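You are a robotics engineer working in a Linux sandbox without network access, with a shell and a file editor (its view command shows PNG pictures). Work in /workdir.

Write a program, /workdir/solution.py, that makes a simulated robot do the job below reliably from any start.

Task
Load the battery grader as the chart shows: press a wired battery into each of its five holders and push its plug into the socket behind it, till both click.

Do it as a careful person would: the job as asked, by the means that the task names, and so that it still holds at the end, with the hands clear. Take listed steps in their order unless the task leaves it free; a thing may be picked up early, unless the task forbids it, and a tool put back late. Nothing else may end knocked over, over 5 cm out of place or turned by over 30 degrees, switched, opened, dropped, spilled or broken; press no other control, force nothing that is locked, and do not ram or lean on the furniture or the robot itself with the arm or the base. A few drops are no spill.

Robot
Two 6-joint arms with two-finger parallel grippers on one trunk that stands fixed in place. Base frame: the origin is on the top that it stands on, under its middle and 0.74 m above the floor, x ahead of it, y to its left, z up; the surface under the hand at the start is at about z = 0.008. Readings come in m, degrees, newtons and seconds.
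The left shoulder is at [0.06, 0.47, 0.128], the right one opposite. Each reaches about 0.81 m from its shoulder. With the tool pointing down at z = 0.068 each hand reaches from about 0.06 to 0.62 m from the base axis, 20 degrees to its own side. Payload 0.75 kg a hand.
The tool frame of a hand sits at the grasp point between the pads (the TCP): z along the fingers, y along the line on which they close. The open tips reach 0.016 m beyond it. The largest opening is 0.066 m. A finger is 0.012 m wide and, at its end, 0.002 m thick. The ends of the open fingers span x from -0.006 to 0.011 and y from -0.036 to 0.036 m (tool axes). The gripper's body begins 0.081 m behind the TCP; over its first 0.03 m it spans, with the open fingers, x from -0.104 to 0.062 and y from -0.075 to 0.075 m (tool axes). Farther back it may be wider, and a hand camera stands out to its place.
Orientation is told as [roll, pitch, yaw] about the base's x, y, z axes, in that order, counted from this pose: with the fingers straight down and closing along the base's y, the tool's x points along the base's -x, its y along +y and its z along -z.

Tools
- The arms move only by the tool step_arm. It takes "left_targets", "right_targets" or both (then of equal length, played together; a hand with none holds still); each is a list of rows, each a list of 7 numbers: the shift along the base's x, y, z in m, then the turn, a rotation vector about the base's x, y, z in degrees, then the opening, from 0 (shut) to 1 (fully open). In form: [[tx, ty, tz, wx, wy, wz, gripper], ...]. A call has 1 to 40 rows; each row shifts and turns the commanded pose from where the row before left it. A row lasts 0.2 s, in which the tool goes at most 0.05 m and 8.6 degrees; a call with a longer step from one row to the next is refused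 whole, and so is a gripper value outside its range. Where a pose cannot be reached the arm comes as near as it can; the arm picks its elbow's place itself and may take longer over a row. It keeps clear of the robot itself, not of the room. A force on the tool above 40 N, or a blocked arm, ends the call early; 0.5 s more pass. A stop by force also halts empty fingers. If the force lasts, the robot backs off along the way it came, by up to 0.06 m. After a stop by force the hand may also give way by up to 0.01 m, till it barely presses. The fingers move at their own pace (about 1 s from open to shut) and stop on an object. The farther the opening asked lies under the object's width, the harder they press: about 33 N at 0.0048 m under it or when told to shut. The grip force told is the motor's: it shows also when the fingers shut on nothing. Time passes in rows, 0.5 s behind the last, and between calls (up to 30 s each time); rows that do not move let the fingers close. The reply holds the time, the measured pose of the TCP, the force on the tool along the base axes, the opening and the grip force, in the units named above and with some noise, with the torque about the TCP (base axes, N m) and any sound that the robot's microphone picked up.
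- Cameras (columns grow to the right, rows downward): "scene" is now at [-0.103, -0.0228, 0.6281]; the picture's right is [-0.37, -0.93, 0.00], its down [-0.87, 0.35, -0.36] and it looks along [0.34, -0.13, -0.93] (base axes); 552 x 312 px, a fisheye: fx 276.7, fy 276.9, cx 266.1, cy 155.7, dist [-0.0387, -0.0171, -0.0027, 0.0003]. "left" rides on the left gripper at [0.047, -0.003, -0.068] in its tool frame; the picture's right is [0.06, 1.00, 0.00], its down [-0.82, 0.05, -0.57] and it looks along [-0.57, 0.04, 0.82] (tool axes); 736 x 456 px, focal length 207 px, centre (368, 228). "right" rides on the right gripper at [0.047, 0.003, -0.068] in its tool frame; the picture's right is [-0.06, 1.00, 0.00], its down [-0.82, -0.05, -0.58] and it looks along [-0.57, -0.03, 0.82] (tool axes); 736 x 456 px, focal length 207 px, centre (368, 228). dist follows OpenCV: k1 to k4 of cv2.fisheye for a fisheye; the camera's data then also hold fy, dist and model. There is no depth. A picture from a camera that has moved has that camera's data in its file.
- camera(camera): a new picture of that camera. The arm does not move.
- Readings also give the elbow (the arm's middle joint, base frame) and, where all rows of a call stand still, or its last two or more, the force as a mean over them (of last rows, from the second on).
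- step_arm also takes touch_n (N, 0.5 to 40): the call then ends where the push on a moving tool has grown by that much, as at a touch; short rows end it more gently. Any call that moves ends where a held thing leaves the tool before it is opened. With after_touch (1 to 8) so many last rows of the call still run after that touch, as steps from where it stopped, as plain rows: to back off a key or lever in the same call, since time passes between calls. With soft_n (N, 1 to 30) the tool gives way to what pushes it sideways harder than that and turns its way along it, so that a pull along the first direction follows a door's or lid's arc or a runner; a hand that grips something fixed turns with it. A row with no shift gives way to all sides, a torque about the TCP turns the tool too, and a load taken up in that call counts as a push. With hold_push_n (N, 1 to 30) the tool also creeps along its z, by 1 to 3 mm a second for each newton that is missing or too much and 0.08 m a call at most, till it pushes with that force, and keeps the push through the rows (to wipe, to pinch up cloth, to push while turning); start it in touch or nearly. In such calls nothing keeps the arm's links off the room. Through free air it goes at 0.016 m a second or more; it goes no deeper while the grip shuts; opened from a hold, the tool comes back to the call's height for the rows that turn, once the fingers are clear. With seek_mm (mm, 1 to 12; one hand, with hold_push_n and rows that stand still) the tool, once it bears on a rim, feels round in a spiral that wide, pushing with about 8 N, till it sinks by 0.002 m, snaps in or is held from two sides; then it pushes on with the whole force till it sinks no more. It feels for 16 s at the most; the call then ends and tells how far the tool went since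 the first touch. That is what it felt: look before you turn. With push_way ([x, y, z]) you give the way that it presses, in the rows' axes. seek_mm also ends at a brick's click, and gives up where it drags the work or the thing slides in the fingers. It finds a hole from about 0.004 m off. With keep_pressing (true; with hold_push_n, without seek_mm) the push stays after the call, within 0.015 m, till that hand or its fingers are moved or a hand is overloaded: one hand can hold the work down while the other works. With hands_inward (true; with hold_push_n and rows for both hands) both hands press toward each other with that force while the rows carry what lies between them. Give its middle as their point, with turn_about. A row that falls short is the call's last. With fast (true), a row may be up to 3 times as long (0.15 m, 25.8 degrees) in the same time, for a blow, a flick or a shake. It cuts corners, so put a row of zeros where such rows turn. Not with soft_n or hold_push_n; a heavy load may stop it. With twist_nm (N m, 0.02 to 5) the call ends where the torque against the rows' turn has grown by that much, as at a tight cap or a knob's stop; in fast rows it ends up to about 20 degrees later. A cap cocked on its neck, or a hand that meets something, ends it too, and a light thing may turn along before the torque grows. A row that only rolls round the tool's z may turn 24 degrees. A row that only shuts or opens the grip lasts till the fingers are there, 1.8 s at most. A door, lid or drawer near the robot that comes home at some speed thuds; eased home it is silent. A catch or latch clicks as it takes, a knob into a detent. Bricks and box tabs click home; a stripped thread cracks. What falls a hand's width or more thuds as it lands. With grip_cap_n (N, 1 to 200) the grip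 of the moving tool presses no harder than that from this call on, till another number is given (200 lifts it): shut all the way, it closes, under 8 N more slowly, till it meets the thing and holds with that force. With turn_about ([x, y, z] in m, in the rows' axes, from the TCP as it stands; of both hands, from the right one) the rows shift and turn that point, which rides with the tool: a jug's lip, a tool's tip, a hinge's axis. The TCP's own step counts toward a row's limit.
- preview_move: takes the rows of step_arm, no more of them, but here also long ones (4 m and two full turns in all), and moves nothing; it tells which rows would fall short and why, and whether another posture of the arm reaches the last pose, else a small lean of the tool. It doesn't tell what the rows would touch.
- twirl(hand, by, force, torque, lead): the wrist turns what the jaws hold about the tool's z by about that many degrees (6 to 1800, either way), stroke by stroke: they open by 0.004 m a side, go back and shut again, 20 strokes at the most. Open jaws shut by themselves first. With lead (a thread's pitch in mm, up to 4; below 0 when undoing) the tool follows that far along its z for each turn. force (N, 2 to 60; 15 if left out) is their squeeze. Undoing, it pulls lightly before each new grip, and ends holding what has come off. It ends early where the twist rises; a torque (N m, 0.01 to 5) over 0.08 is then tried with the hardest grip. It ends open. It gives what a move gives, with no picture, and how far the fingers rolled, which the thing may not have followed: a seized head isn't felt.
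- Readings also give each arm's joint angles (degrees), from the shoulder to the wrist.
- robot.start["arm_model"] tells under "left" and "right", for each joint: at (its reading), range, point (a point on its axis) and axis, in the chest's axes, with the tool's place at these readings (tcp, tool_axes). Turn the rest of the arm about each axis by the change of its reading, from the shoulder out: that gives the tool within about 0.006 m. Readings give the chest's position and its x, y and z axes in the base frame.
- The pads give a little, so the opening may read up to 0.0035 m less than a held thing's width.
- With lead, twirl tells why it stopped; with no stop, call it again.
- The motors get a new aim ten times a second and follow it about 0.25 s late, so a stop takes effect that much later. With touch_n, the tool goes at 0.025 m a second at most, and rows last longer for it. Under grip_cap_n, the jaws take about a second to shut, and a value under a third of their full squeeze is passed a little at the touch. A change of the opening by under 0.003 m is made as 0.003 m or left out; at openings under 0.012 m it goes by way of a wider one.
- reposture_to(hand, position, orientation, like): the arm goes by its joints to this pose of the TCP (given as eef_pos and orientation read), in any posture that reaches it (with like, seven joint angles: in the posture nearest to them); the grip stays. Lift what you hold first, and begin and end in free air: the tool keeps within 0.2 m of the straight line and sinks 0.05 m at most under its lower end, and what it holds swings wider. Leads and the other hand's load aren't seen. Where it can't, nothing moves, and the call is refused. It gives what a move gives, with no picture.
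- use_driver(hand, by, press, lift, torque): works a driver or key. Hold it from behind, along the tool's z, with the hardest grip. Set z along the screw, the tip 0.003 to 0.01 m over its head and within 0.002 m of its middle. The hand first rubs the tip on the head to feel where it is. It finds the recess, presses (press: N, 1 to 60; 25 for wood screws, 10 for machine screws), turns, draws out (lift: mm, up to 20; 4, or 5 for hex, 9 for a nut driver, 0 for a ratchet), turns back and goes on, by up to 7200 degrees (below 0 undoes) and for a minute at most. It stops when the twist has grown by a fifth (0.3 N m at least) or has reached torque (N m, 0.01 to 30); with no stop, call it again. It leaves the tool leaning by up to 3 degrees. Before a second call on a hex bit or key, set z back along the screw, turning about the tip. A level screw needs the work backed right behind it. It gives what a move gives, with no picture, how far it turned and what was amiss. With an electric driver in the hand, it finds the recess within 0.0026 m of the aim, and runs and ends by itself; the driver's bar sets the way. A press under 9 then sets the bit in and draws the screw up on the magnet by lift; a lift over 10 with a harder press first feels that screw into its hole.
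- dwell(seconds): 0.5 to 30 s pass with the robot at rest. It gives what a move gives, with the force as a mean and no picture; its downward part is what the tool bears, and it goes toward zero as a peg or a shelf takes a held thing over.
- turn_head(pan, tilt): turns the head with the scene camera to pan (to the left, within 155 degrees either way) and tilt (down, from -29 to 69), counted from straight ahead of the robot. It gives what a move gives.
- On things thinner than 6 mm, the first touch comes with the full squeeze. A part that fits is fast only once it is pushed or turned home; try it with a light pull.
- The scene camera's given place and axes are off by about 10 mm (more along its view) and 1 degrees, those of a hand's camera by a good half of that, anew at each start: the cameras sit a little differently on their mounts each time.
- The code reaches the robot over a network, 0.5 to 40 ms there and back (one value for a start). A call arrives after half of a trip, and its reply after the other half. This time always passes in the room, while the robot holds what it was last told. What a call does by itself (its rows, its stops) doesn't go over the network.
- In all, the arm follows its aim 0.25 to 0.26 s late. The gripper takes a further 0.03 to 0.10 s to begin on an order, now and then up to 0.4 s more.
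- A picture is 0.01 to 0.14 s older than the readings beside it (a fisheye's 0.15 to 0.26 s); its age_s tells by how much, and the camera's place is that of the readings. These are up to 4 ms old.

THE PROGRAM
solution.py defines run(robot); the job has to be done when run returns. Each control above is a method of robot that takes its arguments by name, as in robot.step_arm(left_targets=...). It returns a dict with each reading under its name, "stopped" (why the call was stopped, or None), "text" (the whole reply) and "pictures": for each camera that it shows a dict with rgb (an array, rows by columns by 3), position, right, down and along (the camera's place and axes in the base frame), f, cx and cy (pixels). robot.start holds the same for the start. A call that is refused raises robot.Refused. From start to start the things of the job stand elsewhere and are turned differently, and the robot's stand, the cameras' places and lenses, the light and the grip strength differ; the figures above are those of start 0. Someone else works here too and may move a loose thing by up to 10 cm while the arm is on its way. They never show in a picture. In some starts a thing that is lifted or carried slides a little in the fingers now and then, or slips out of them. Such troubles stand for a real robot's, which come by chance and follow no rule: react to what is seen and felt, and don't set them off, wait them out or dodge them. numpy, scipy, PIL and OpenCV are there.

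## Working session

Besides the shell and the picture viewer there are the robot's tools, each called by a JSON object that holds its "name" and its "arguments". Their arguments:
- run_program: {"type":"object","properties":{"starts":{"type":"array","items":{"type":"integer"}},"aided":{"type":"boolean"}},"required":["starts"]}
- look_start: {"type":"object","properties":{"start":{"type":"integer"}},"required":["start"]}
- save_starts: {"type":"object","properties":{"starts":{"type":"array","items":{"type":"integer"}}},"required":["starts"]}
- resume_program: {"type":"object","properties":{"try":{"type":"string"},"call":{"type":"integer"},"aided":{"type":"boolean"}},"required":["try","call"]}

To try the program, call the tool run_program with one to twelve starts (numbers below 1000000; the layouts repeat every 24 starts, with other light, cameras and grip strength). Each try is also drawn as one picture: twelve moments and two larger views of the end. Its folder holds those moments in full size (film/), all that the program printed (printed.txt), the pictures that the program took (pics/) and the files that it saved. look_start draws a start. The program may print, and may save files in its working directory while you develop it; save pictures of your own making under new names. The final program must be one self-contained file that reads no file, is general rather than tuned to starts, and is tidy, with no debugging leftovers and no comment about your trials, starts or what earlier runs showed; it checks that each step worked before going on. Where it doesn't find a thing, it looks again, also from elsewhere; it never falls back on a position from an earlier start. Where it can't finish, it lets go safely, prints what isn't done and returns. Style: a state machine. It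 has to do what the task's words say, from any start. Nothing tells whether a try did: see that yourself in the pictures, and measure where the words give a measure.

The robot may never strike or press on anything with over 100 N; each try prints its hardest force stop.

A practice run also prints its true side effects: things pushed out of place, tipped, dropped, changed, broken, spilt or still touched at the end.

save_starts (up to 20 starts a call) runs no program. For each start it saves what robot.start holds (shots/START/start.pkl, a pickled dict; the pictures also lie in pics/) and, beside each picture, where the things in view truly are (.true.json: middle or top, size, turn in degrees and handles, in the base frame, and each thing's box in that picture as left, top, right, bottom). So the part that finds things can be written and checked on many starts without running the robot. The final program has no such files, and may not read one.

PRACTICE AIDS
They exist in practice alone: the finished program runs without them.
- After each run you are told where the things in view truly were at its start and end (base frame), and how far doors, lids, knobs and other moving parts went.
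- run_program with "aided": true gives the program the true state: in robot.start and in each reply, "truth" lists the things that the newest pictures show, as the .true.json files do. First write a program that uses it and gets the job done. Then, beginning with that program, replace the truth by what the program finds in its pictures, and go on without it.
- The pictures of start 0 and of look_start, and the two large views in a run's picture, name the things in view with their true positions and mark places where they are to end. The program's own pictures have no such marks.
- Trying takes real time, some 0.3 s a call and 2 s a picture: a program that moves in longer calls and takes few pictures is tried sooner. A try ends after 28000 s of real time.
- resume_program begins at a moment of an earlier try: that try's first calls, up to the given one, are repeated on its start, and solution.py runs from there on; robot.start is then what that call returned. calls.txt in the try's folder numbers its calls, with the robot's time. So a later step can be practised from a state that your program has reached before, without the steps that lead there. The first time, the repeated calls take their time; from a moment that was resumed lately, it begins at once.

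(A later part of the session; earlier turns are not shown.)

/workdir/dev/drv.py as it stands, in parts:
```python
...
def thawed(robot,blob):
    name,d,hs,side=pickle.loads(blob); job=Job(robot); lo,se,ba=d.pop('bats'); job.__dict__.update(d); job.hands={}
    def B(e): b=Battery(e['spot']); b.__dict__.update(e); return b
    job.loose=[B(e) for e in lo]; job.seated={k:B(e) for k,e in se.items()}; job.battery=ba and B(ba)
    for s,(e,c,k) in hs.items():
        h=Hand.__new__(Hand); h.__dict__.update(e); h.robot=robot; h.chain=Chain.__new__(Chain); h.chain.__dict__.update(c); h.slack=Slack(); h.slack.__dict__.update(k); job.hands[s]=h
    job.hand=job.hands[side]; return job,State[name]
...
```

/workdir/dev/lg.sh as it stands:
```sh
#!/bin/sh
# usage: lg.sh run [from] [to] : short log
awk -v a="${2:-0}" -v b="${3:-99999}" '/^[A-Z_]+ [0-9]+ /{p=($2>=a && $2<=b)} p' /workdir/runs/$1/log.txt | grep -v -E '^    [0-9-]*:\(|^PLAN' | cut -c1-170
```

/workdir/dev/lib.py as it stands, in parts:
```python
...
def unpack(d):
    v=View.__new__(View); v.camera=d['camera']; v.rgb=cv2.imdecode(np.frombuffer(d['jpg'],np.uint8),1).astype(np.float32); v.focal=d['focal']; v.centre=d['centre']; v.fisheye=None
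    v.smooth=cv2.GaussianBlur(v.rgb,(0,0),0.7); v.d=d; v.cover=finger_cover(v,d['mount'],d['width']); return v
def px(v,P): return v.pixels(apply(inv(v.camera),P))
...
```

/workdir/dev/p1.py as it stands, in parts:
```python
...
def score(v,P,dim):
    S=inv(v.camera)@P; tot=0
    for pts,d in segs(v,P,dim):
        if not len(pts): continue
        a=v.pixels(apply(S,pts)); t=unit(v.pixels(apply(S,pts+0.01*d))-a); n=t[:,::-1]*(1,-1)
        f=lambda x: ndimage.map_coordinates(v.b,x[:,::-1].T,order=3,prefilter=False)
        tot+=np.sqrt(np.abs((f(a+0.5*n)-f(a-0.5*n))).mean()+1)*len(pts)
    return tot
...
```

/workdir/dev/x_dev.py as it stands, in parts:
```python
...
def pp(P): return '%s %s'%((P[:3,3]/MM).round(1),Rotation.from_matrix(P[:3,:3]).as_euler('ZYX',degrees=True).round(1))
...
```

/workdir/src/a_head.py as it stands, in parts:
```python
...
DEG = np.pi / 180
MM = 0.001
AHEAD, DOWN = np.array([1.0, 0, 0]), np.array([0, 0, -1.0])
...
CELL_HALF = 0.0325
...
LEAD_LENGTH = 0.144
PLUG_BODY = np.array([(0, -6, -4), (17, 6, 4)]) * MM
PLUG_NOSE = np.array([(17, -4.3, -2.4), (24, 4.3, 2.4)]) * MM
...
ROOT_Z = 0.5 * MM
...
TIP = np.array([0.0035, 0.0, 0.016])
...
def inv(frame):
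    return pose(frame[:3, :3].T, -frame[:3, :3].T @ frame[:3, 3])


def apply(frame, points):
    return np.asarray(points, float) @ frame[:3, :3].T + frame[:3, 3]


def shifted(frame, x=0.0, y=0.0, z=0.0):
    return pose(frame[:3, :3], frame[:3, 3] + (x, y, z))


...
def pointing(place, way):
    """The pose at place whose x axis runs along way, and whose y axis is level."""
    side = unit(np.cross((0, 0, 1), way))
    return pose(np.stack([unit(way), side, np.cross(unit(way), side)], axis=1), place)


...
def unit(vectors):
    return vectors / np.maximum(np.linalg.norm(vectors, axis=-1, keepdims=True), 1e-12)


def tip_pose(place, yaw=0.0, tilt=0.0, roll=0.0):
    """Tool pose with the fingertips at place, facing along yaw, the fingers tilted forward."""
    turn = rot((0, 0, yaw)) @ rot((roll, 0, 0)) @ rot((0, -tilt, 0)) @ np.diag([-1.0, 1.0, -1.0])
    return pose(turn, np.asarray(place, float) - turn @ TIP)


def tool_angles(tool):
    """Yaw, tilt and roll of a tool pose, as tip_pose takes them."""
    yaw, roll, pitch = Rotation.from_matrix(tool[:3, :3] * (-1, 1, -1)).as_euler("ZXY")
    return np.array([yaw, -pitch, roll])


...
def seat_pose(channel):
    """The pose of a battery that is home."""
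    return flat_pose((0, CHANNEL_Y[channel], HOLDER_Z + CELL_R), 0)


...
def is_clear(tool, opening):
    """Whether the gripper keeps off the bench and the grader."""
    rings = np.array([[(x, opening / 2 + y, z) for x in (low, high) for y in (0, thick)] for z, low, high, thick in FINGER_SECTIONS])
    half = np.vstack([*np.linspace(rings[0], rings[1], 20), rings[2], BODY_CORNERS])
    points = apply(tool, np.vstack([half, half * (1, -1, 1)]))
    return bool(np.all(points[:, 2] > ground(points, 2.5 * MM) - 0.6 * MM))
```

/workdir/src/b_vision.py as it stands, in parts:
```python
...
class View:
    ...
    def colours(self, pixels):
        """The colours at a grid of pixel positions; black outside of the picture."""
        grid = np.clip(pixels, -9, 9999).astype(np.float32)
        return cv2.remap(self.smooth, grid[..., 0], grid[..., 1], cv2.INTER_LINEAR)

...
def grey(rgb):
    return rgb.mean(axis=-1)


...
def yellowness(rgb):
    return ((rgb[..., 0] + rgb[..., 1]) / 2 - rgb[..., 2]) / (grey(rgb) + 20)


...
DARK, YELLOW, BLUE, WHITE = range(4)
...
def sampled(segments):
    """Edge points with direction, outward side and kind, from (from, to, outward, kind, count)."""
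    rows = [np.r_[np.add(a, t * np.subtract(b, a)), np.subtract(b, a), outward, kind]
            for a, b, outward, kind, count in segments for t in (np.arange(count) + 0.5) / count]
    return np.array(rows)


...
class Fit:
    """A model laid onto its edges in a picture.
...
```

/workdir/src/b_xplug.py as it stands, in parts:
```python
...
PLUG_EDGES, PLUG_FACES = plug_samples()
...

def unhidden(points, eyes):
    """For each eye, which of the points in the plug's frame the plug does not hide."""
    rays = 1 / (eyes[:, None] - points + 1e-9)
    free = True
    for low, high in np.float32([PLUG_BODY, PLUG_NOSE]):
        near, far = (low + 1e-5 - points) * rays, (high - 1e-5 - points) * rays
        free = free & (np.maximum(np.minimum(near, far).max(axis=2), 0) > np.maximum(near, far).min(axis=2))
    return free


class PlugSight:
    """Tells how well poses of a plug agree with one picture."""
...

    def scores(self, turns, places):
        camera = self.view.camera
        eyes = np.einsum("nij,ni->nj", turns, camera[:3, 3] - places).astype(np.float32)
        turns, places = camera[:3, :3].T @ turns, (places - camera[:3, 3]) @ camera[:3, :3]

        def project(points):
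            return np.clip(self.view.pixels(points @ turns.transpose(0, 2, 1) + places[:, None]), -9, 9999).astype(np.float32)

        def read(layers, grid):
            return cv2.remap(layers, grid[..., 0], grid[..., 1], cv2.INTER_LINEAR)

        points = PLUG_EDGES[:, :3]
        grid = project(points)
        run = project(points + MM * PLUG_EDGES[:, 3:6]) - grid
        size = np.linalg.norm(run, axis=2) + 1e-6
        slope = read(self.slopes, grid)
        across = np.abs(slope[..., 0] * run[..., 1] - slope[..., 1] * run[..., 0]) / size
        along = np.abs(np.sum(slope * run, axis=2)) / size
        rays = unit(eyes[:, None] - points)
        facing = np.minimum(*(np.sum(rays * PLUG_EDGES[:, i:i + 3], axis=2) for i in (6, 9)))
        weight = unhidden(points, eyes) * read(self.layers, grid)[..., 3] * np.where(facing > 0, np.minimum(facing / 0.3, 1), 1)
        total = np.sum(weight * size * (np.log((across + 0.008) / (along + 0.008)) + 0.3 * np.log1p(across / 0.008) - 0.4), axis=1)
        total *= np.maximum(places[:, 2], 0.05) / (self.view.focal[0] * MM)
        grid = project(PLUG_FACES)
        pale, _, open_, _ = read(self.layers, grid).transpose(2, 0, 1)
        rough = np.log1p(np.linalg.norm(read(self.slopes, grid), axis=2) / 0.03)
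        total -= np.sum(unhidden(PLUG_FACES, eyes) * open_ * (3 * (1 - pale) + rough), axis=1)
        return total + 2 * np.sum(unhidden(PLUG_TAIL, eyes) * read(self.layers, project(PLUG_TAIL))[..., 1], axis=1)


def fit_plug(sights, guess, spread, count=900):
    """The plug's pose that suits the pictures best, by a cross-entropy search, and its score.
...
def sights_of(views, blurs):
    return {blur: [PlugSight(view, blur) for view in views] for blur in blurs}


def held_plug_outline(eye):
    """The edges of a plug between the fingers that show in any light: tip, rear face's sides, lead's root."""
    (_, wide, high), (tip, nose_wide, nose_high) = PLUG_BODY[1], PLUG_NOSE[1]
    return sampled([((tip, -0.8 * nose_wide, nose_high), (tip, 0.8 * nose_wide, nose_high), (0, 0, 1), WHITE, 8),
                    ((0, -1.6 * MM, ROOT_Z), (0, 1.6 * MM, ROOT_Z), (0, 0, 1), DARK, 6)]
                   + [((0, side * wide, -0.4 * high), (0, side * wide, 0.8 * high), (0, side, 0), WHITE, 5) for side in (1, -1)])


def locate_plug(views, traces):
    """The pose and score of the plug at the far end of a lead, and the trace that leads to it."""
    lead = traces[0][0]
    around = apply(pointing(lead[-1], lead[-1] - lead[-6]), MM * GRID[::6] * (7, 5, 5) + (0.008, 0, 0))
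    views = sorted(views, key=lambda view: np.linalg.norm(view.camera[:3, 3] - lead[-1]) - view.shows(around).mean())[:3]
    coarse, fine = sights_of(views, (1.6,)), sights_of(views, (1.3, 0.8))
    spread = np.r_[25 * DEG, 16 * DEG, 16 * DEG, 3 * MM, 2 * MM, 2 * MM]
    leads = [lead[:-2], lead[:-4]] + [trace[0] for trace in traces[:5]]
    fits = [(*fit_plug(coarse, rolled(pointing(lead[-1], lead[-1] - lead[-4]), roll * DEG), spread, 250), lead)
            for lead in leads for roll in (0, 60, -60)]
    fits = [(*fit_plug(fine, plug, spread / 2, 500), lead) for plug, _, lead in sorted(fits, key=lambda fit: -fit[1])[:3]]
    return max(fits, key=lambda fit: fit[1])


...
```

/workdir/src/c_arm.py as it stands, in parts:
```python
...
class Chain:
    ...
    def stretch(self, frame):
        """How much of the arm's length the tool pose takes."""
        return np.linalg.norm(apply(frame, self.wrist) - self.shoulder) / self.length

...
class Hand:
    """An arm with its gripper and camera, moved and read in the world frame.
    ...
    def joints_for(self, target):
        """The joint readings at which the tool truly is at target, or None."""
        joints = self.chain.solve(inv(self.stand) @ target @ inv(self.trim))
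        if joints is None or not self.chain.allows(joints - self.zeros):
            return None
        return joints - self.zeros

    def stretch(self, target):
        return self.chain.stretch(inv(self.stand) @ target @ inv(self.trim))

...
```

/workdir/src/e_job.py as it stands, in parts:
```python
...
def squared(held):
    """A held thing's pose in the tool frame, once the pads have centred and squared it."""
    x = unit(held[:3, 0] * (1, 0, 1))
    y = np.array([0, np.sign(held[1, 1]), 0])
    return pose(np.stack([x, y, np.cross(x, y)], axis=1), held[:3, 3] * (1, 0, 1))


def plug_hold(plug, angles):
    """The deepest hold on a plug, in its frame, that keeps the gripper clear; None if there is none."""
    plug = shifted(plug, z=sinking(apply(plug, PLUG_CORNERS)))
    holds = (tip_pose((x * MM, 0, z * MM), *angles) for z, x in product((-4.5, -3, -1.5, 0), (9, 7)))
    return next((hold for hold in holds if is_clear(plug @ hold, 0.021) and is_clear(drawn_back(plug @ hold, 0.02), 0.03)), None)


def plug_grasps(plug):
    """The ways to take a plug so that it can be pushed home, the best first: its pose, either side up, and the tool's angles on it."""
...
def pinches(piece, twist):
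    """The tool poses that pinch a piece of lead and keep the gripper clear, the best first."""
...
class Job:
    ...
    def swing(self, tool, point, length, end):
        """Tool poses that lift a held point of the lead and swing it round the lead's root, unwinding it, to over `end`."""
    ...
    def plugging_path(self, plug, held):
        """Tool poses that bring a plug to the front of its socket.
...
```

View /tmp/m.png

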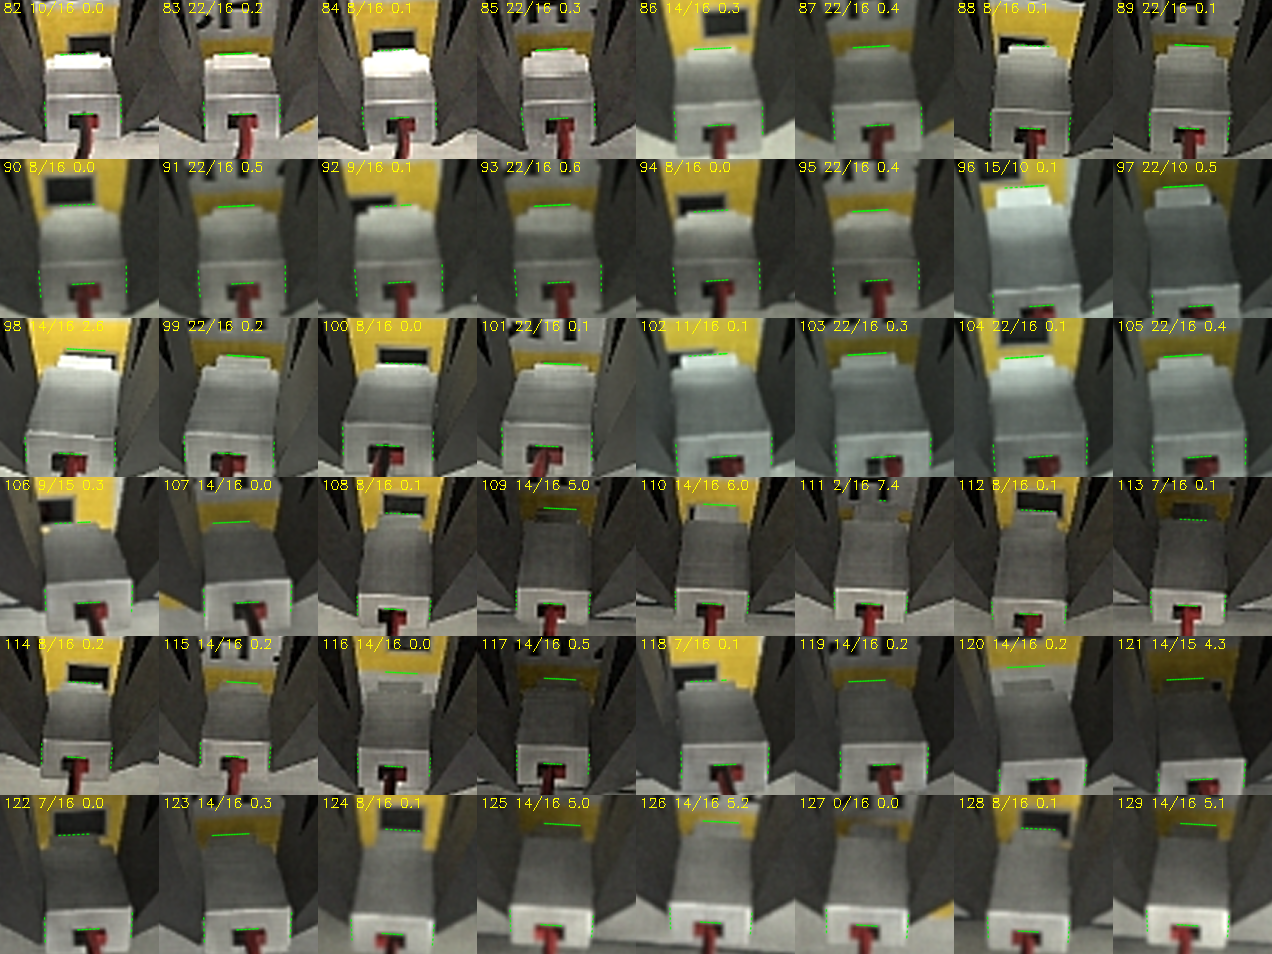

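```bash
cd /workdir && for s in 22 12 13; do echo == $s; awk '/^[A-Z_]+ [0-9]+ /{p=($1=="PRESS_CELL"); h=$3" "$4} p && /^    0:/{print h, $0}' runs/046_start$s/log.txt | cut -c1-330; done
```

```text
== 22
left 2     0:(-0.4 0.1 9.8|-0) 0:(-0.4 0.1 9.8|0) 3:(-0.8 1.1 9.3|0) 7:(-2.9 0.0 7.2|4) 11:(-3.2 -0.0 5.0|8) 15:(-3.4 0.0 4.6|15) 20:(-3.2 0.1 3.8|17) 16:(-2.5 1.1 1.3|12) 21:(-2.4 1.0 0.1|17)
left 1     0:(-0.1 -0.3 12.0|-0) 0:(-0.0 -0.4 12.1|-0) 3:(-0.9 0.7 10.2|0) 7:(-2.3 0.1 8.5|2) 11:(-3.1 -0.1 7.0|7) 15:(-3.6 -0.0 5.3|14) 20:(-3.3 -0.3 3.3|16) 16:(-2.5 1.0 1.6|12) 21:(-2.6 0.9 1.5|19) 16:(-2.9 -0.9 1.1|12) 21:(-3.1 -0.8 0.9|20) 25:(-3.2 0.1 1.1|20) 31:(-3.6 0.1 -0.3|23)
left 0     0:(-0.5 -0.0 12.0|1) 0:(-0.7 0.4 11.1|0) 3:(-1.4 0.1 8.9|4) 7:(-1.9 0.6 5.7|6) 11:(-1.4 0.4 3.5|12) 15:(-1.2 0.4 0.5|16) 20:(-1.3 0.3 0.2|21) 16:(-0.8 1.5 0.8|19) 21:(-0.9 1.5 0.7|22) 16:(-1.1 -0.5 -0.0|22) 21:(-1.4 -0.6 -0.5|25) 25:(-1.4 0.4 -0.4|26) 31:(-2.0 0.2 -2.4|29)
left 0     0:(0.1 0.3 11.1|1) 0:(-0.1 0.9 10.1|0) 3:(-1.4 0.0 7.9|6) 7:(-1.6 -0.1 6.4|9) 11:(-2.1 0.1 2.6|10) 15:(-2.4 0.1 0.4|18)
right 4     0:(-0.1 0.0 10.8|1) 0:(0.2 -0.1 9.9|0) 3:(-0.4 0.1 7.7|6) 7:(-1.2 0.4 4.9|8) 11:(-2.0 0.0 0.9|12)
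right 3     0:(-0.3 -0.4 10.5|0) 0:(-0.2 0.3 9.4|2) 3:(-0.2 0.0 7.4|5) 7:(-0.9 0.2 4.9|7) 11:(-1.5 0.2 0.9|10)
== 12
left 2     0:(-0.1 0.1 12.7|0) 0:(-0.1 0.1 12.7|-0) 3:(-1.4 1.8 7.5|1) 7:(-2.0 -0.2 5.9|8) 11:(-2.0 -0.3 5.6|16) 15:(-2.6 -0.1 3.5|16) 20:(-2.7 -0.3 3.5|25) 16:(-2.4 0.2 3.2|19) 21:(-2.4 0.1 3.0|27) 16:(-2.7 -0.7 3.5|22) 21:(-3.1 -1.1 3.0|31) 25:(-3.1 -0.7 2.5|30) 31:(-3.2 -0.6 1.0|32)
left 2     0:(0.2 0.3 11.0|0) 0:(0.2 0.3 11.0|0) 3:(-1.2 1.2 6.7|5) 7:(-1.4 -0.3 5.7|13) 11:(-1.5 -0.0 4.4|15) 15:(-1.9 -0.2 3.6|20) 20:(-2.0 -0.3 3.6|24) 16:(-1.8 0.2 3.4|21) 21:(-1.9 0.1 3.4|25) 16:(-4.5 -0.7 1.7|15) 21:(-6.9 -0.9 -0.9|28)
left 1     0:(1.0 0.7 11.4|1) 0:(0.5 1.3 9.6|0) 3:(-0.1 -0.2 7.4|5) 7:(-0.5 -0.3 5.0|10) 11:(-1.4 -0.3 0.8|11)
left 0     0:(1.2 0.2 10.5|1) 0:(1.4 0.2 9.1|1) 3:(1.0 0.3 7.4|6) 7:(0.6 0.2 5.1|8) 11:(-0.5 0.2 1.6|11)
right 3     0:(0.4 -0.4 10.8|0) 0:(0.3 0.0 8.5|2) 3:(-0.3 0.1 6.7|6) 7:(-0.7 0.1 3.4|8) 11:(-1.2 0.2 0.5|16)
right 4     0:(0.1 0.2 10.5|0) 0:(0.4 -0.1 9.8|0) 3:(0.0 0.0 8.8|2) 7:(-0.2 -0.1 7.2|7) 11:(-0.8 0.2 4.2|9) 15:(-1.1 0.2 1.2|16)
== 13
right 3     0:(-0.2 -1.9 9.8|0) 0:(-0.3 -0.5 8.8|1) 3:(-0.5 0.1 8.0|4) 7:(-0.9 0.0 6.1|6) 11:(-2.2 -0.1 1.6|10)
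left 2     0:(-1.0 -0.0 11.9|-1) 0:(-1.0 0.1 11.9|-0) 3:(-1.2 0.9 8.7|3) 7:(-1.0 1.8 6.7|7) 11:(-1.0 1.2 4.6|12) 15:(-1.5 0.5 2.3|12) 20:(-1.8 0.4 1.8|17) 16:(-0.7 -0.0 1.5|14) 21:(-0.7 -0.1 1.5|22) 16:(-14.0 0.0 -2.7|16) 21:(-14.0 0.1 -2.7|21) 25:(-14.0 0.1 -2.7|27) 31:(-13.9 0.1 -2.8|35)
left 2     0:(-0.7 0.0 10.2|0) 0:(-0.7 0.0 9.2|-0) 3:(-1.0 0.0 7.5|4) 7:(-1.1 -0.0 5.4|8) 11:(-1.3 0.1 4.2|16) 15:(-1.4 0.1 4.3|19) 20:(-1.4 0.2 4.3|24) 16:(-1.4 0.3 4.3|18) 21:(-1.4 0.3 4.3|28) 16:(-1.5 0.1 4.2|18) 21:(-1.5 0.1 4.2|22) 25:(-1.5 0.2 4.2|27) 31:(-1.5 0.1 4.2|34)
right 4     0:(0.4 -0.0 10.6|0) 0:(-0.6 -0.1 8.5|0) 3:(-0.3 -0.2 7.0|7) 7:(-0.5 -0.1 3.9|11) 11:(-0.7 -0.2 0.5|14)
left 2     0:(0.4 0.1 11.6|-1) 0:(0.4 0.1 11.6|-1) 3:(0.6 0.4 8.6|-0) 7:(0.2 0.4 7.2|6) 11:(-0.2 0.4 6.1|5) 15:(-0.9 0.4 3.7|8) 20:(-1.6 0.4 1.1|16)
left 1     0:(0.2 0.5 10.8|1) 0:(-0.1 0.5 9.8|0) 3:(-0.1 0.1 7.9|6) 7:(-0.6 0.4 5.4|7) 11:(-1.4 0.2 1.7|13)
left 0     0:(-1.0 -0.2 9.8|2) 0:(-0.6 -0.1 9.4|3) 3:(-0.8 0.0 7.6|7) 7:(-0.9 0.3 5.0|8) 11:(-1.1 -0.1 1.6|12)
```

```bash
cd /workdir && cat > dev/off.py <<'EOF'
# offline: load(run,call) gives a thawed job without a robot
import glob,os
os.chdir('/tmp')
exec(''.join(open(f).read() for f in sorted(glob.glob('/workdir/src/[a-e]_*.py'))+['/workdir/dev/x_dev.py','/workdir/dev/drv.py']))
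print=_print
def load(run,call):
    Hand.__init__=lambda s,*a:None
    return thawed(None,pickle.load(open(f'/workdir/runs/{run}/states.pkl','rb'))[call])[0]
def why(h,ts):
    out=[]
    for t in ts:
        j=h.joints_for(t); out.append('S%.2f'%h.stretch(t) if h.stretch(t)>=0.965 else 'none' if j is None else 'j5=%d'%(j[4]/DEG) if j[4]<15*DEG else 'ok')
    return out
EOF
cat > /tmp/o.py <<'EOF'
exec(open('/workdir/dev/off.py').read())
job=load('046_start21',374); print(pp(job.plug)); print((job.lead[::3]/MM).round().T)
print(len(plug_grasps(job.plug)))
for plug,a in plug_grasps(job.plug)[:6]:
    hold=plug_hold(plug,a); path=job.plugging_path(plug,squared(inv(hold)))
    for h in job.hands.values(): print((a/DEG).round(),(tool_angles(plug@hold)/DEG).round(),h.side,why(h,[plug@hold]+path),[is_clear(t,0.012) for t in path])
lead=job.lead; root=apply(seat_pose(0),CELL_HALF*AHEAD)
twist=np.arctan(job.plug[2,1]/job.plug[2,2])/2; print(twist/DEG)
for index in range(len(lead)-5,20,-4):
    piece=pointing(lead[index],lead[index+2]-lead[index-2]); length=index*LEAD_LENGTH/max(len(lead)-1,36); print(index,pp(piece))
    for tool in pinches(piece,twist):
        end=tip_pose(root+0.9*length*unit(np.array([0.11,0,0.048])),0,20*DEG,tool_angles(tool)[2]-2*twist)
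        route=job.swing(tool,TIP-(0,0,0.005),length,end)
        print('  ',(tool_angles(tool)/DEG).round(),[is_clear(t,0.012) for t in route],why(job.hands['left'],[tool]+route),why(job.hands['right'],[tool]+route))
EOF
python3 /tmp/o.py 2>&1 | cut -c1-220 | head -60
```

```text
[138.4 147.7  76.3] [ 23.6 -38.   75.2]
[[ 32.  44.  56.  68.  80.  91. 103. 110. 117. 122. 128. 133.]
 [132. 131. 128. 126. 126. 128. 129. 131. 134. 138. 142. 145.]
 [ 20.  20.  19.  18.  18.  20.  24.  33.  42.  52.  62.  73.]]
3
[-28.  30. -24.] [31. 48. 53.] left ['ok', 'S1.00', 'ok', 'ok', 'ok'] [False, True, True, True]
[-28.  30. -24.] [31. 48. 53.] right ['j5=-15', 'ok', 'S1.05', 'S1.03', 'S0.98'] [False, True, True, True]
[-28.  22. -24.] [31. 40. 53.] left ['none', 'S1.00', 'ok', 'ok', 'ok'] [False, True, True, True]
[-28.  22. -24.] [31. 40. 53.] right ['j5=10', 'ok', 'S1.05', 'S1.03', 'S0.99'] [False, True, True, True]
[-28.  38. -24.] [31. 56. 53.] left ['ok', 'S0.98', 'ok', 'ok', 'ok'] [False, True, True, True]
[-28.  38. -24.] [31. 56. 53.] right ['ok', 'ok', 'S1.05', 'S1.04', 'S0.97'] [False, True, True, True]
37.618567674320026
30 [127.6 142.1  62.3] [ 37.5 -57.8   0. ]
   [37. -0.  0.] [True, True, True, True, False] ['ok', 'ok', 'ok', 'j5=13', 'ok', 'ok'] ['S1.05', 'S1.05', 'S1.05', 'S1.16', 'S1.28', 'S1.29']
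26 [120.6 136.5  49.1] [ 32.8 -56.1   0. ]
22 [112.8 132.1  35.8] [ 24.9 -54.    0. ]
   [25. 40. -0.] [True, True, True, False] ['ok', 'ok', 'ok', 'none', 'ok'] ['ok', 'ok', 'ok', 'S1.27', 'S1.28']
   [25. 40. 25.] [True, True, True, True] ['ok', 'ok', 'ok', 'j5=-13', 'j5=-18'] ['ok', 'ok', 'ok', 'S1.21', 'S1.22']
   [ 25.  40. -25.] [True, True, False, False] ['ok', 'ok', 'ok', 'none', 'ok'] ['ok', 'ok', 'S0.97', 'S1.29', 'S1.30']
   [ 25.  60. -25.] [True, True, False, False] ['ok', 'ok', 'ok', 'none', 'ok'] ['ok', 'ok', 'ok', 'S1.29', 'S1.30']
```

```bash
cd /workdir && dev/lg.sh 046_start13 20 560 | grep -v -E '^(SURVEY|INSPECT|CHOOSE|CARRY)|held cell' | cut -c1-130
```

```text
    cell [ -67.  -392.6    8. ] [23.  -0.5  0. ] [ 0.59 -0.95]
    lead 5 0.54 0 [ 0.173 -0.002 -0.012]
    cell [-125.7 -207.8    5.8] [-8.7  0.7 -0. ] [ 0.69 -0.76]
    lead 5 0.5 0 [ 0.17   0.001 -0.006]
    cell [-21.6 251.4   9.5] [10.9  0.5 -0. ] [-0.87  0.45]
    lead 5 0.23 0 [ 0.03   0.002 -0.01 ]
    cell [-93.2 286.8   3.9] [-57.9   0.7   0. ] [ 0.72 -0.6 ]
    lead 5 0.49 0 [ 0.102  0.07  -0.005]
    cell [-51.4 390.4   5.1] [ 4.9  0.4 -0. ] [ 0.59 -0.87]
    lead 5 0.52 0 [ 0.17   0.    -0.006]
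    chose [-125.7 -207.8    5.8] [-8.7  0.7 -0. ] [ 0.17   0.001 -0.006] -> 3 [(1, 3)]
PICK_CELL 105 right 3
PRESS_CELL 120 right 3
   [139] ['heard: snap']
    chose [-51.4 390.4   5.1] [ 4.9  0.4 -0. ] [ 0.17   0.    -0.006] -> 2 [(1, 2)]
PICK_CELL 146 left 2
PRESS_CELL 161 left 2
   [211] ['stopped in row 2 (left hand): the force on the tool passed its limit at 40 N (the readings are from after the stop); th
PRESS_CELL: the battery did not click into its holder
    left tip [10.6 -2.8 45.2] rot [ -0.  -22.1   0.4] F [-1.9  6.7 -1.5] w 0.017 g 32.1 n 212
    cell [-26.9 272.6   9.6] [ 6.9 -0.2 -0. ] [ 0.53 -0.92]
    lead 5 0.54 0 [ 0.174 -0.02  -0.009]
    chose [-26.9 272.6   9.6] [ 6.9 -0.2 -0. ] [ 0.174 -0.02  -0.009] -> 4 [(0, 3)]
PICK_CELL 236 left 4
FETCH 237 left 4
    pinch 0.128 [133.8 273.3   7.4] [-5.1 17.7  0. ] [ -5. -15.   0.]
    cell [ 43.8 324.3   4.9] [-2.6  0.4  0. ] [ 0.64 -0.67]
    lead 5 0.52 0 [ 0.16   0.002 -0.003]
    chose [ 43.8 324.3   4.9] [-2.6  0.4  0. ] [ 0.16   0.002 -0.003] -> 4 [(0, 2)]
PICK_CELL 271 left 4
FETCH 272 left 4
    pinch 0.128 [188.7 317.8   5.3] [ 5.3 11.8 -0. ] [  5. -12.   0.]
    cell [ 49.3 321.8   6.1] [ 5.4  0.  -0. ] [ 0.58 -0.94]
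    lead 5 0.51 0 [ 0.162 -0.036 -0.007]
    chose [ -67.  -392.6    8. ] [23.  -0.5  0. ] [ 0.173 -0.002 -0.012] -> 4 [(0, 3)]
PICK_CELL 306 right 4
   preview right hand would fall short: row 7, 8 (row 7: the arm would meet the robot's body; short by 0.052 m and 0.0 degrees; an
   preview right hand would fall short: row 7, 8, 9 (row 7: the arm would meet the robot's body; short by 0.005 m and 0.0 degrees;
   preview right hand would fall short: row 6 (row 6: the arm would meet the robot's body; short by 0.032 m and 1.0 degrees; anoth
PRESS_CELL 323 right 4
   [337] ['heard: snap']
    chose [-21.6 251.4   9.5] [-169.1   -0.5    0. ] [ 0.03   0.002 -0.01 ] -> 2 [(0, 2)]
FETCH 344 left 2
    pinch 0.081 [ 16.8 238.8   3.4] [ 28.2 -88.2   0. ] [28. -0.  0.]
    cell [-21.9 251.9   8.7] [10.2  0.6 -0. ] [-0.72  0.68]
    lead 5 0.35 0 [-0.057 -0.057 -0.01 ]
    chose [-93.2 286.8   3.9] [-57.9   0.7   0. ] [ 0.102  0.07  -0.005] -> 2 [(2, 1)]
PICK_CELL 378 left 2
PRESS_CELL 393 left 2
   [410] ['heard: snap']
    chose [ 49.3 321.8   6.1] [ 5.4  0.  -0. ] [ 0.162 -0.036 -0.007] -> 1 [(0, 1)]
PICK_CELL 417 left 1
PRESS_CELL 431 left 1
   [445] ['heard: snap']
    chose [-21.9 251.9   8.7] [-169.8   -0.6    0. ] [-0.057 -0.057 -0.01 ] -> 0 []
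FETCH 452 left 0
    pinch 0.123 [ 16.5 308.1  17.4] [10.4 44.4  0. ] [ 10. -15.   0.]
    cell [-21.3 251.    6.5] [10.   0.6  0. ] [-0.92  0.69]
    lead 5 0.33 0 [-0.048 -0.056 -0.002]
    chose [-21.3 251.    6.5] [-170.    -0.6   -0. ] [-0.048 -0.056 -0.002] -> 0 []
FETCH 485 left 0
    pinch 0.129 [  5.  314.4  14.8] [11.5 31.1 -0. ] [ 12. -15.   0.]
    cell [ 51.8 243.1   7.7] [32.4 -1.3 -0. ] [ 0.43 -0.88]
    lead 5 0.43 0 [ 0.137 -0.064 -0.004]
    chose [ 51.8 243.1   7.7] [32.4 -1.3 -0. ] [ 0.137 -0.064 -0.004] -> 0 []
PICK_CELL 517 left 0
PRESS_CELL 534 left 0
   [551] ['heard: snap']
FIND_PLUG 554 left 0
    lead 3 0.57 0 [ 0.116 -0.099 -0.015]
    plug 3 [109.7  37.8  21.4] [-68.8  25.2  20.2] 100
```

View /workdir/runs/046_start13/film.png

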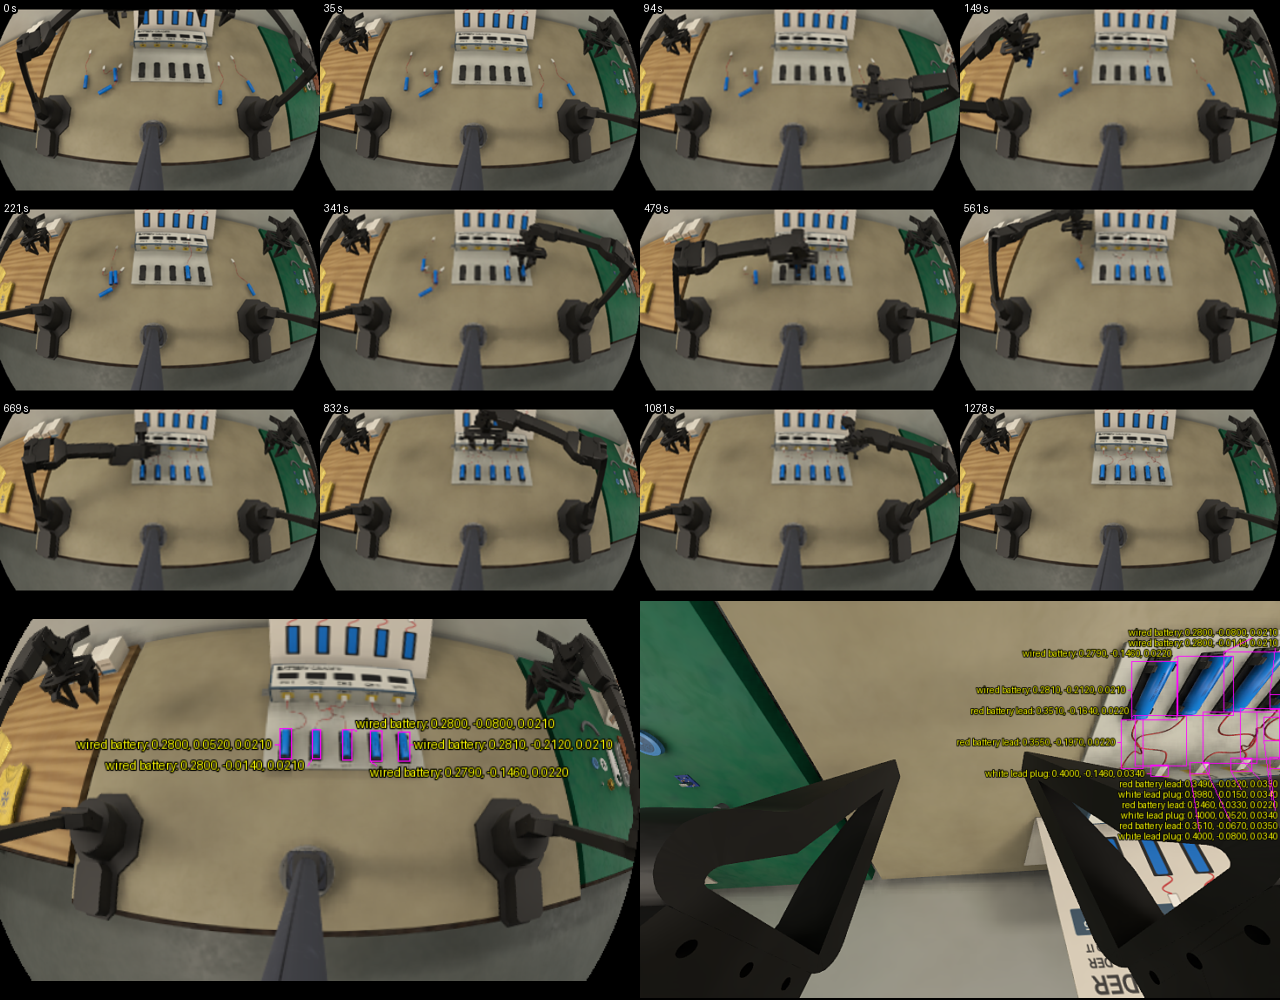

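```bash
cd /workdir && cp runs/047_start21/data.pkl dev/chk21.pkl && cat > /tmp/v.py <<'EOF'
exec(open('/workdir/dev/lib.py').read())
D=pickle.load(open('/workdir/dev/chk21.pkl','rb'))
for ch,(tag,P,vs) in enumerate(D):
    V=[unpack(d) for d in vs]; S=seat_pose(ch); print(ch,len(V),vs[0]['side'])
    for v in V[:3]:
        for sp in ([1e-4,10*DEG,0.3*DEG,2*MM,0.2*MM,5*MM],):
            f=Fit(v,cell_outline,v.camera,S,sp,(12,6,3,2)); print('   cell',pp(inv(S)@f.pose),f.count,((apply(f.pose,[(-CELL_HALF,0,0),(CELL_HALF,0,0)])[:,2]-S[2,3])/MM).round(1))
    for W in (V[3:],V[:3]):
        Q,s=fit_plug(sights_of(W,(2,1.3,0.8)),P,np.r_[[2*DEG]*3,3*MM,0.7*MM,0.7*MM]); print('   plug',pp(inv(P)@Q),round(s))
EOF
python3 /tmp/v.py
```

```text
0 6 left
   cell [-0.3 -0.   0.5] [0.1 1.5 0. ] 52 [ 1.3 -0.4]
   cell [-0.3 -0.1  1.7] [0.  0.9 0. ] 58 [2.3 1.2]
   cell [-0.3 -0.2  0.8] [-0.1  1.3 -0. ] 51 [1.5 0. ]
   plug [-13.6  -0.7  -0.4] [-0.8  0.4  0.1] -82
   plug [-6.3 -1.7  0.1] [-0.5  2.4  0.2] -127
1 6 left
   cell [0.9 0.2 3.5] [ 0.  -5.9 -0. ] 58 [0.1 6.9]
   cell [ 0.8 -0.1  5.6] [ 0.  -5.8 -0. ] 58 [2.4 8.9]
   cell [ 0.7 -0.1  4. ] [-0.1 -5.1  0. ] 58 [1.1 6.9]
   plug [-6.4  0.2  0.3] [-0.7  1.7  1.4] 27
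   plug [-6.3 -0.1  0.6] [ 1.3  4.1 -0.3] -35
2 6 right
   cell [ 0.6 -0.   1. ] [0.1 0.8 0. ] 55 [1.5 0.6]
   cell [ 0.8 -0.   1.8] [ 0.1 -0.  -0. ] 58 [1.8 1.8]
   cell [ 1.  -0.1  0.9] [-0.1  1.4 -0. ] 50 [1.7 0.1]
   plug [-6.3 -0.1 -0.4] [1.3 0.3 1.9] 36
   plug [-6.   0.3  0.3] [-0.2  3.5  0.1] -2
3 6 right
   cell [ 0.6  0.1 -0.2] [0.1 1.6 0. ] 53 [ 0.8 -1.1]
   cell [ 0.3 -0.1  1.8] [0.  0.2 0. ] 58 [1.9 1.7]
   cell [ 0.3 -0.1  0.7] [-0.2  1.5 -0. ] 52 [ 1.6 -0.2]
   plug [-8.1 -0.2 -0.1] [ 1.  -0.  -0.4] 51
   plug [-6.5 -0.3  0.2] [0.8 3.8 0.4] 0
4 6 right
   cell [ 1.4  0.1 -0. ] [0.1 1.8 0. ] 53 [ 1.  -1.1]
   cell [ 1.1 -0.1  1.9] [0.1 2.1 0. ] 58 [3.1 0.7]
   cell [ 1.1 -0.1  0.5] [-0.1  1.  -0. ] 52 [ 1.1 -0.1]
   plug [-5.9 -0.1 -0.1] [ 1.1  2.  -0.6] 41
   plug [-6.2 -0.4 -0.5] [ 1.   1.7 -0.4] 2
```

```bash
cd /workdir && python3 - <<'EOF'
import re
p='/workdir/src/b_xplug.py'; s=open(p).read()
s=s.replace('''def unhidden(points, eyes):
    """For each eye, which of the points in the plug's frame the plug does not hide."""
    rays = 1 / (eyes[:, None] - points + 1e-9)
    free = True
''','''def unhidden(points, eyes, front=np.inf):
    """For each eye, which of the points in the plug's frame the plug does not hide, nor a socket beyond `front`."""
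    rays = 1 / (eyes[:, None] - points + 1e-9)
    free = points[:, 0] < front
''')
s=s.replace("def scores(self, turns, places):","def scores(self, turns, places, front=np.inf):")
s=s.replace("weight = unhidden(points, eyes) *","weight = unhidden(points, eyes, front) *").replace("unhidden(PLUG_FACES, eyes) *","unhidden(PLUG_FACES, eyes, front) *")
a=s.index("def held_plug_outline"); b=s.index("def locate_plug")
s=s[:a]+'''def plug_gap(views, home):
    """How far a plug stands out of its socket, and its score."""
    gaps = np.arange(-3, 10, 0.5) * MM
    places = apply(home, np.array(list(product(-gaps, (-0.6 * MM, 0, 0.6 * MM), (0,)))))
    turns = np.tile(home[:3, :3], (len(places), 1, 1))
    scores = sum(PlugSight(view, 1).scores(turns, places, PLUG_NOSE[0, 0] + MM / 10).reshape(-1, 3).max(axis=1) for view in views)
    return gaps[np.argmax(scores)], scores.max()


def held_plug_outline(eye):
    """The edges of a plug between the fingers: its tip before a socket's mark or hole, the lead's root, the rear face's sides."""
    (_, wide, high), corner = PLUG_BODY[1], PLUG_NOSE[1]
    tip = corner * (1, -0.75, 1), corner * (1, 0.75, 1), DOWN
    return sampled([(*tip, YELLOW, 14), (*tip, DARK, 8), ((0, -1.6 * MM, ROOT_Z), (0, 1.6 * MM, ROOT_Z), -DOWN, DARK, 6)]
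                   + [((0, side * wide, -0.4 * high), (0, side * wide, 0.8 * high), (0, side, 0), WHITE, 5) for side in (1, -1)])


'''+s[b:]
open(p,'w').write(s)
EOF
cat > /tmp/v.py <<'EOF'
exec(open('/workdir/dev/lib.py').read())
D=pickle.load(open('/workdir/dev/chk21.pkl','rb'))
for ch,(tag,P,vs) in enumerate(D):
    V=[unpack(d) for d in vs]
    print(ch,[(round(g/MM,1),round(float(s))) for g,s in [plug_gap(W,P) for W in (V[3:],V[:3],V[3:4],V[4:5],V[5:])]], 'shifted',plug_gap(V[3:],shifted(P,x=0.004)))
EOF
python3 /tmp/v.py
```

```text
0 [(np.float64(-2.5), -50), (np.float64(0.0), -74), (np.float64(-3.0), -20), (np.float64(-2.5), -2), (np.float64(9.5), -16)] shifted (np.float64(0.0015), np.float32(-50.486465))
1 [(np.float64(2.0), 74), (np.float64(2.0), -13), (np.float64(2.0), 22), (np.float64(1.0), 32), (np.float64(2.0), 23)] shifted (np.float64(0.006), np.float32(73.94523))
2 [(np.float64(0.5), 84), (np.float64(-2.0), 14), (np.float64(3.0), 27), (np.float64(0.0), 44), (np.float64(3.5), 25)] shifted (np.float64(0.0045000000000000005), np.float32(84.19155))
3 [(np.float64(2.0), 95), (np.float64(-1.5), 12), (np.float64(2.0), 24), (np.float64(1.0), 46), (np.float64(2.5), 28)] shifted (np.float64(0.006), np.float32(95.16232))
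4 [(np.float64(2.5), 83), (np.float64(-1.5), 22), (np.float64(3.5), 27), (np.float64(-0.5), 43), (np.float64(3.5), 24)] shifted (np.float64(0.006500000000000001), np.float32(83.49781))
```

```bash
cd /workdir && cat > /tmp/v.py <<'EOF'
exec(open('/workdir/dev/lib.py').read())
H=pickle.load(open('/workdir/dev/held.pkl','rb'))
for k in (113,109,117,44,27):
    r,P,d=H[k]
    if np.linalg.norm(P[:3,3])<0.05: P=d['tool']@P
    v=unpack(d); v.camera=d['tool']@d['mount']; c=px(v,apply(P,(0.024,0,0.0024)))
    C=v.colours(c+np.arange(-4,12)[None,:,None]*np.array([0,1.]))[0]
    print(k,r,d['n']); print(grey(C).round().astype(int)); print((100*yellowness(C)).round().astype(int))
EOF
python3 /tmp/v.py
```

```text
113 046_start22 499
[43 42 42 41 31 23 21 22 23 25 31 34 34 36 38 38]
[ 6  6  6  7  9 10  9  8 11 22 35 46 45 33 19 10]
109 046_start22 420
[44 44 44 43 38 32 32 33 32 31 31 31 31 34 39 44]
[ 7  7  7  7  9 11 12 14 23 39 53 62 62 51 33 18]
117 046_start22 629
[33 30 32 32 30 29 28 29 32 37 41 38 24 20 22 23]
[12 12 15 26 43 57 59 49 31 16  9  7  7  8  8  8]
44 030_start5 433
[51 51 52 50 43 35 31 30 31 31 31 31 31 32 33 34]
[ 8  8 10 15 25 41 55 60 60 59 58 59 61 59 54 43]
27 030_start2 374
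[65 68 70 66 53 41 36 36 36 37 37 37 38 39 41 42]
[ 4  4  4  9 21 39 53 59 60 60 61 61 60 59 54 44]
```

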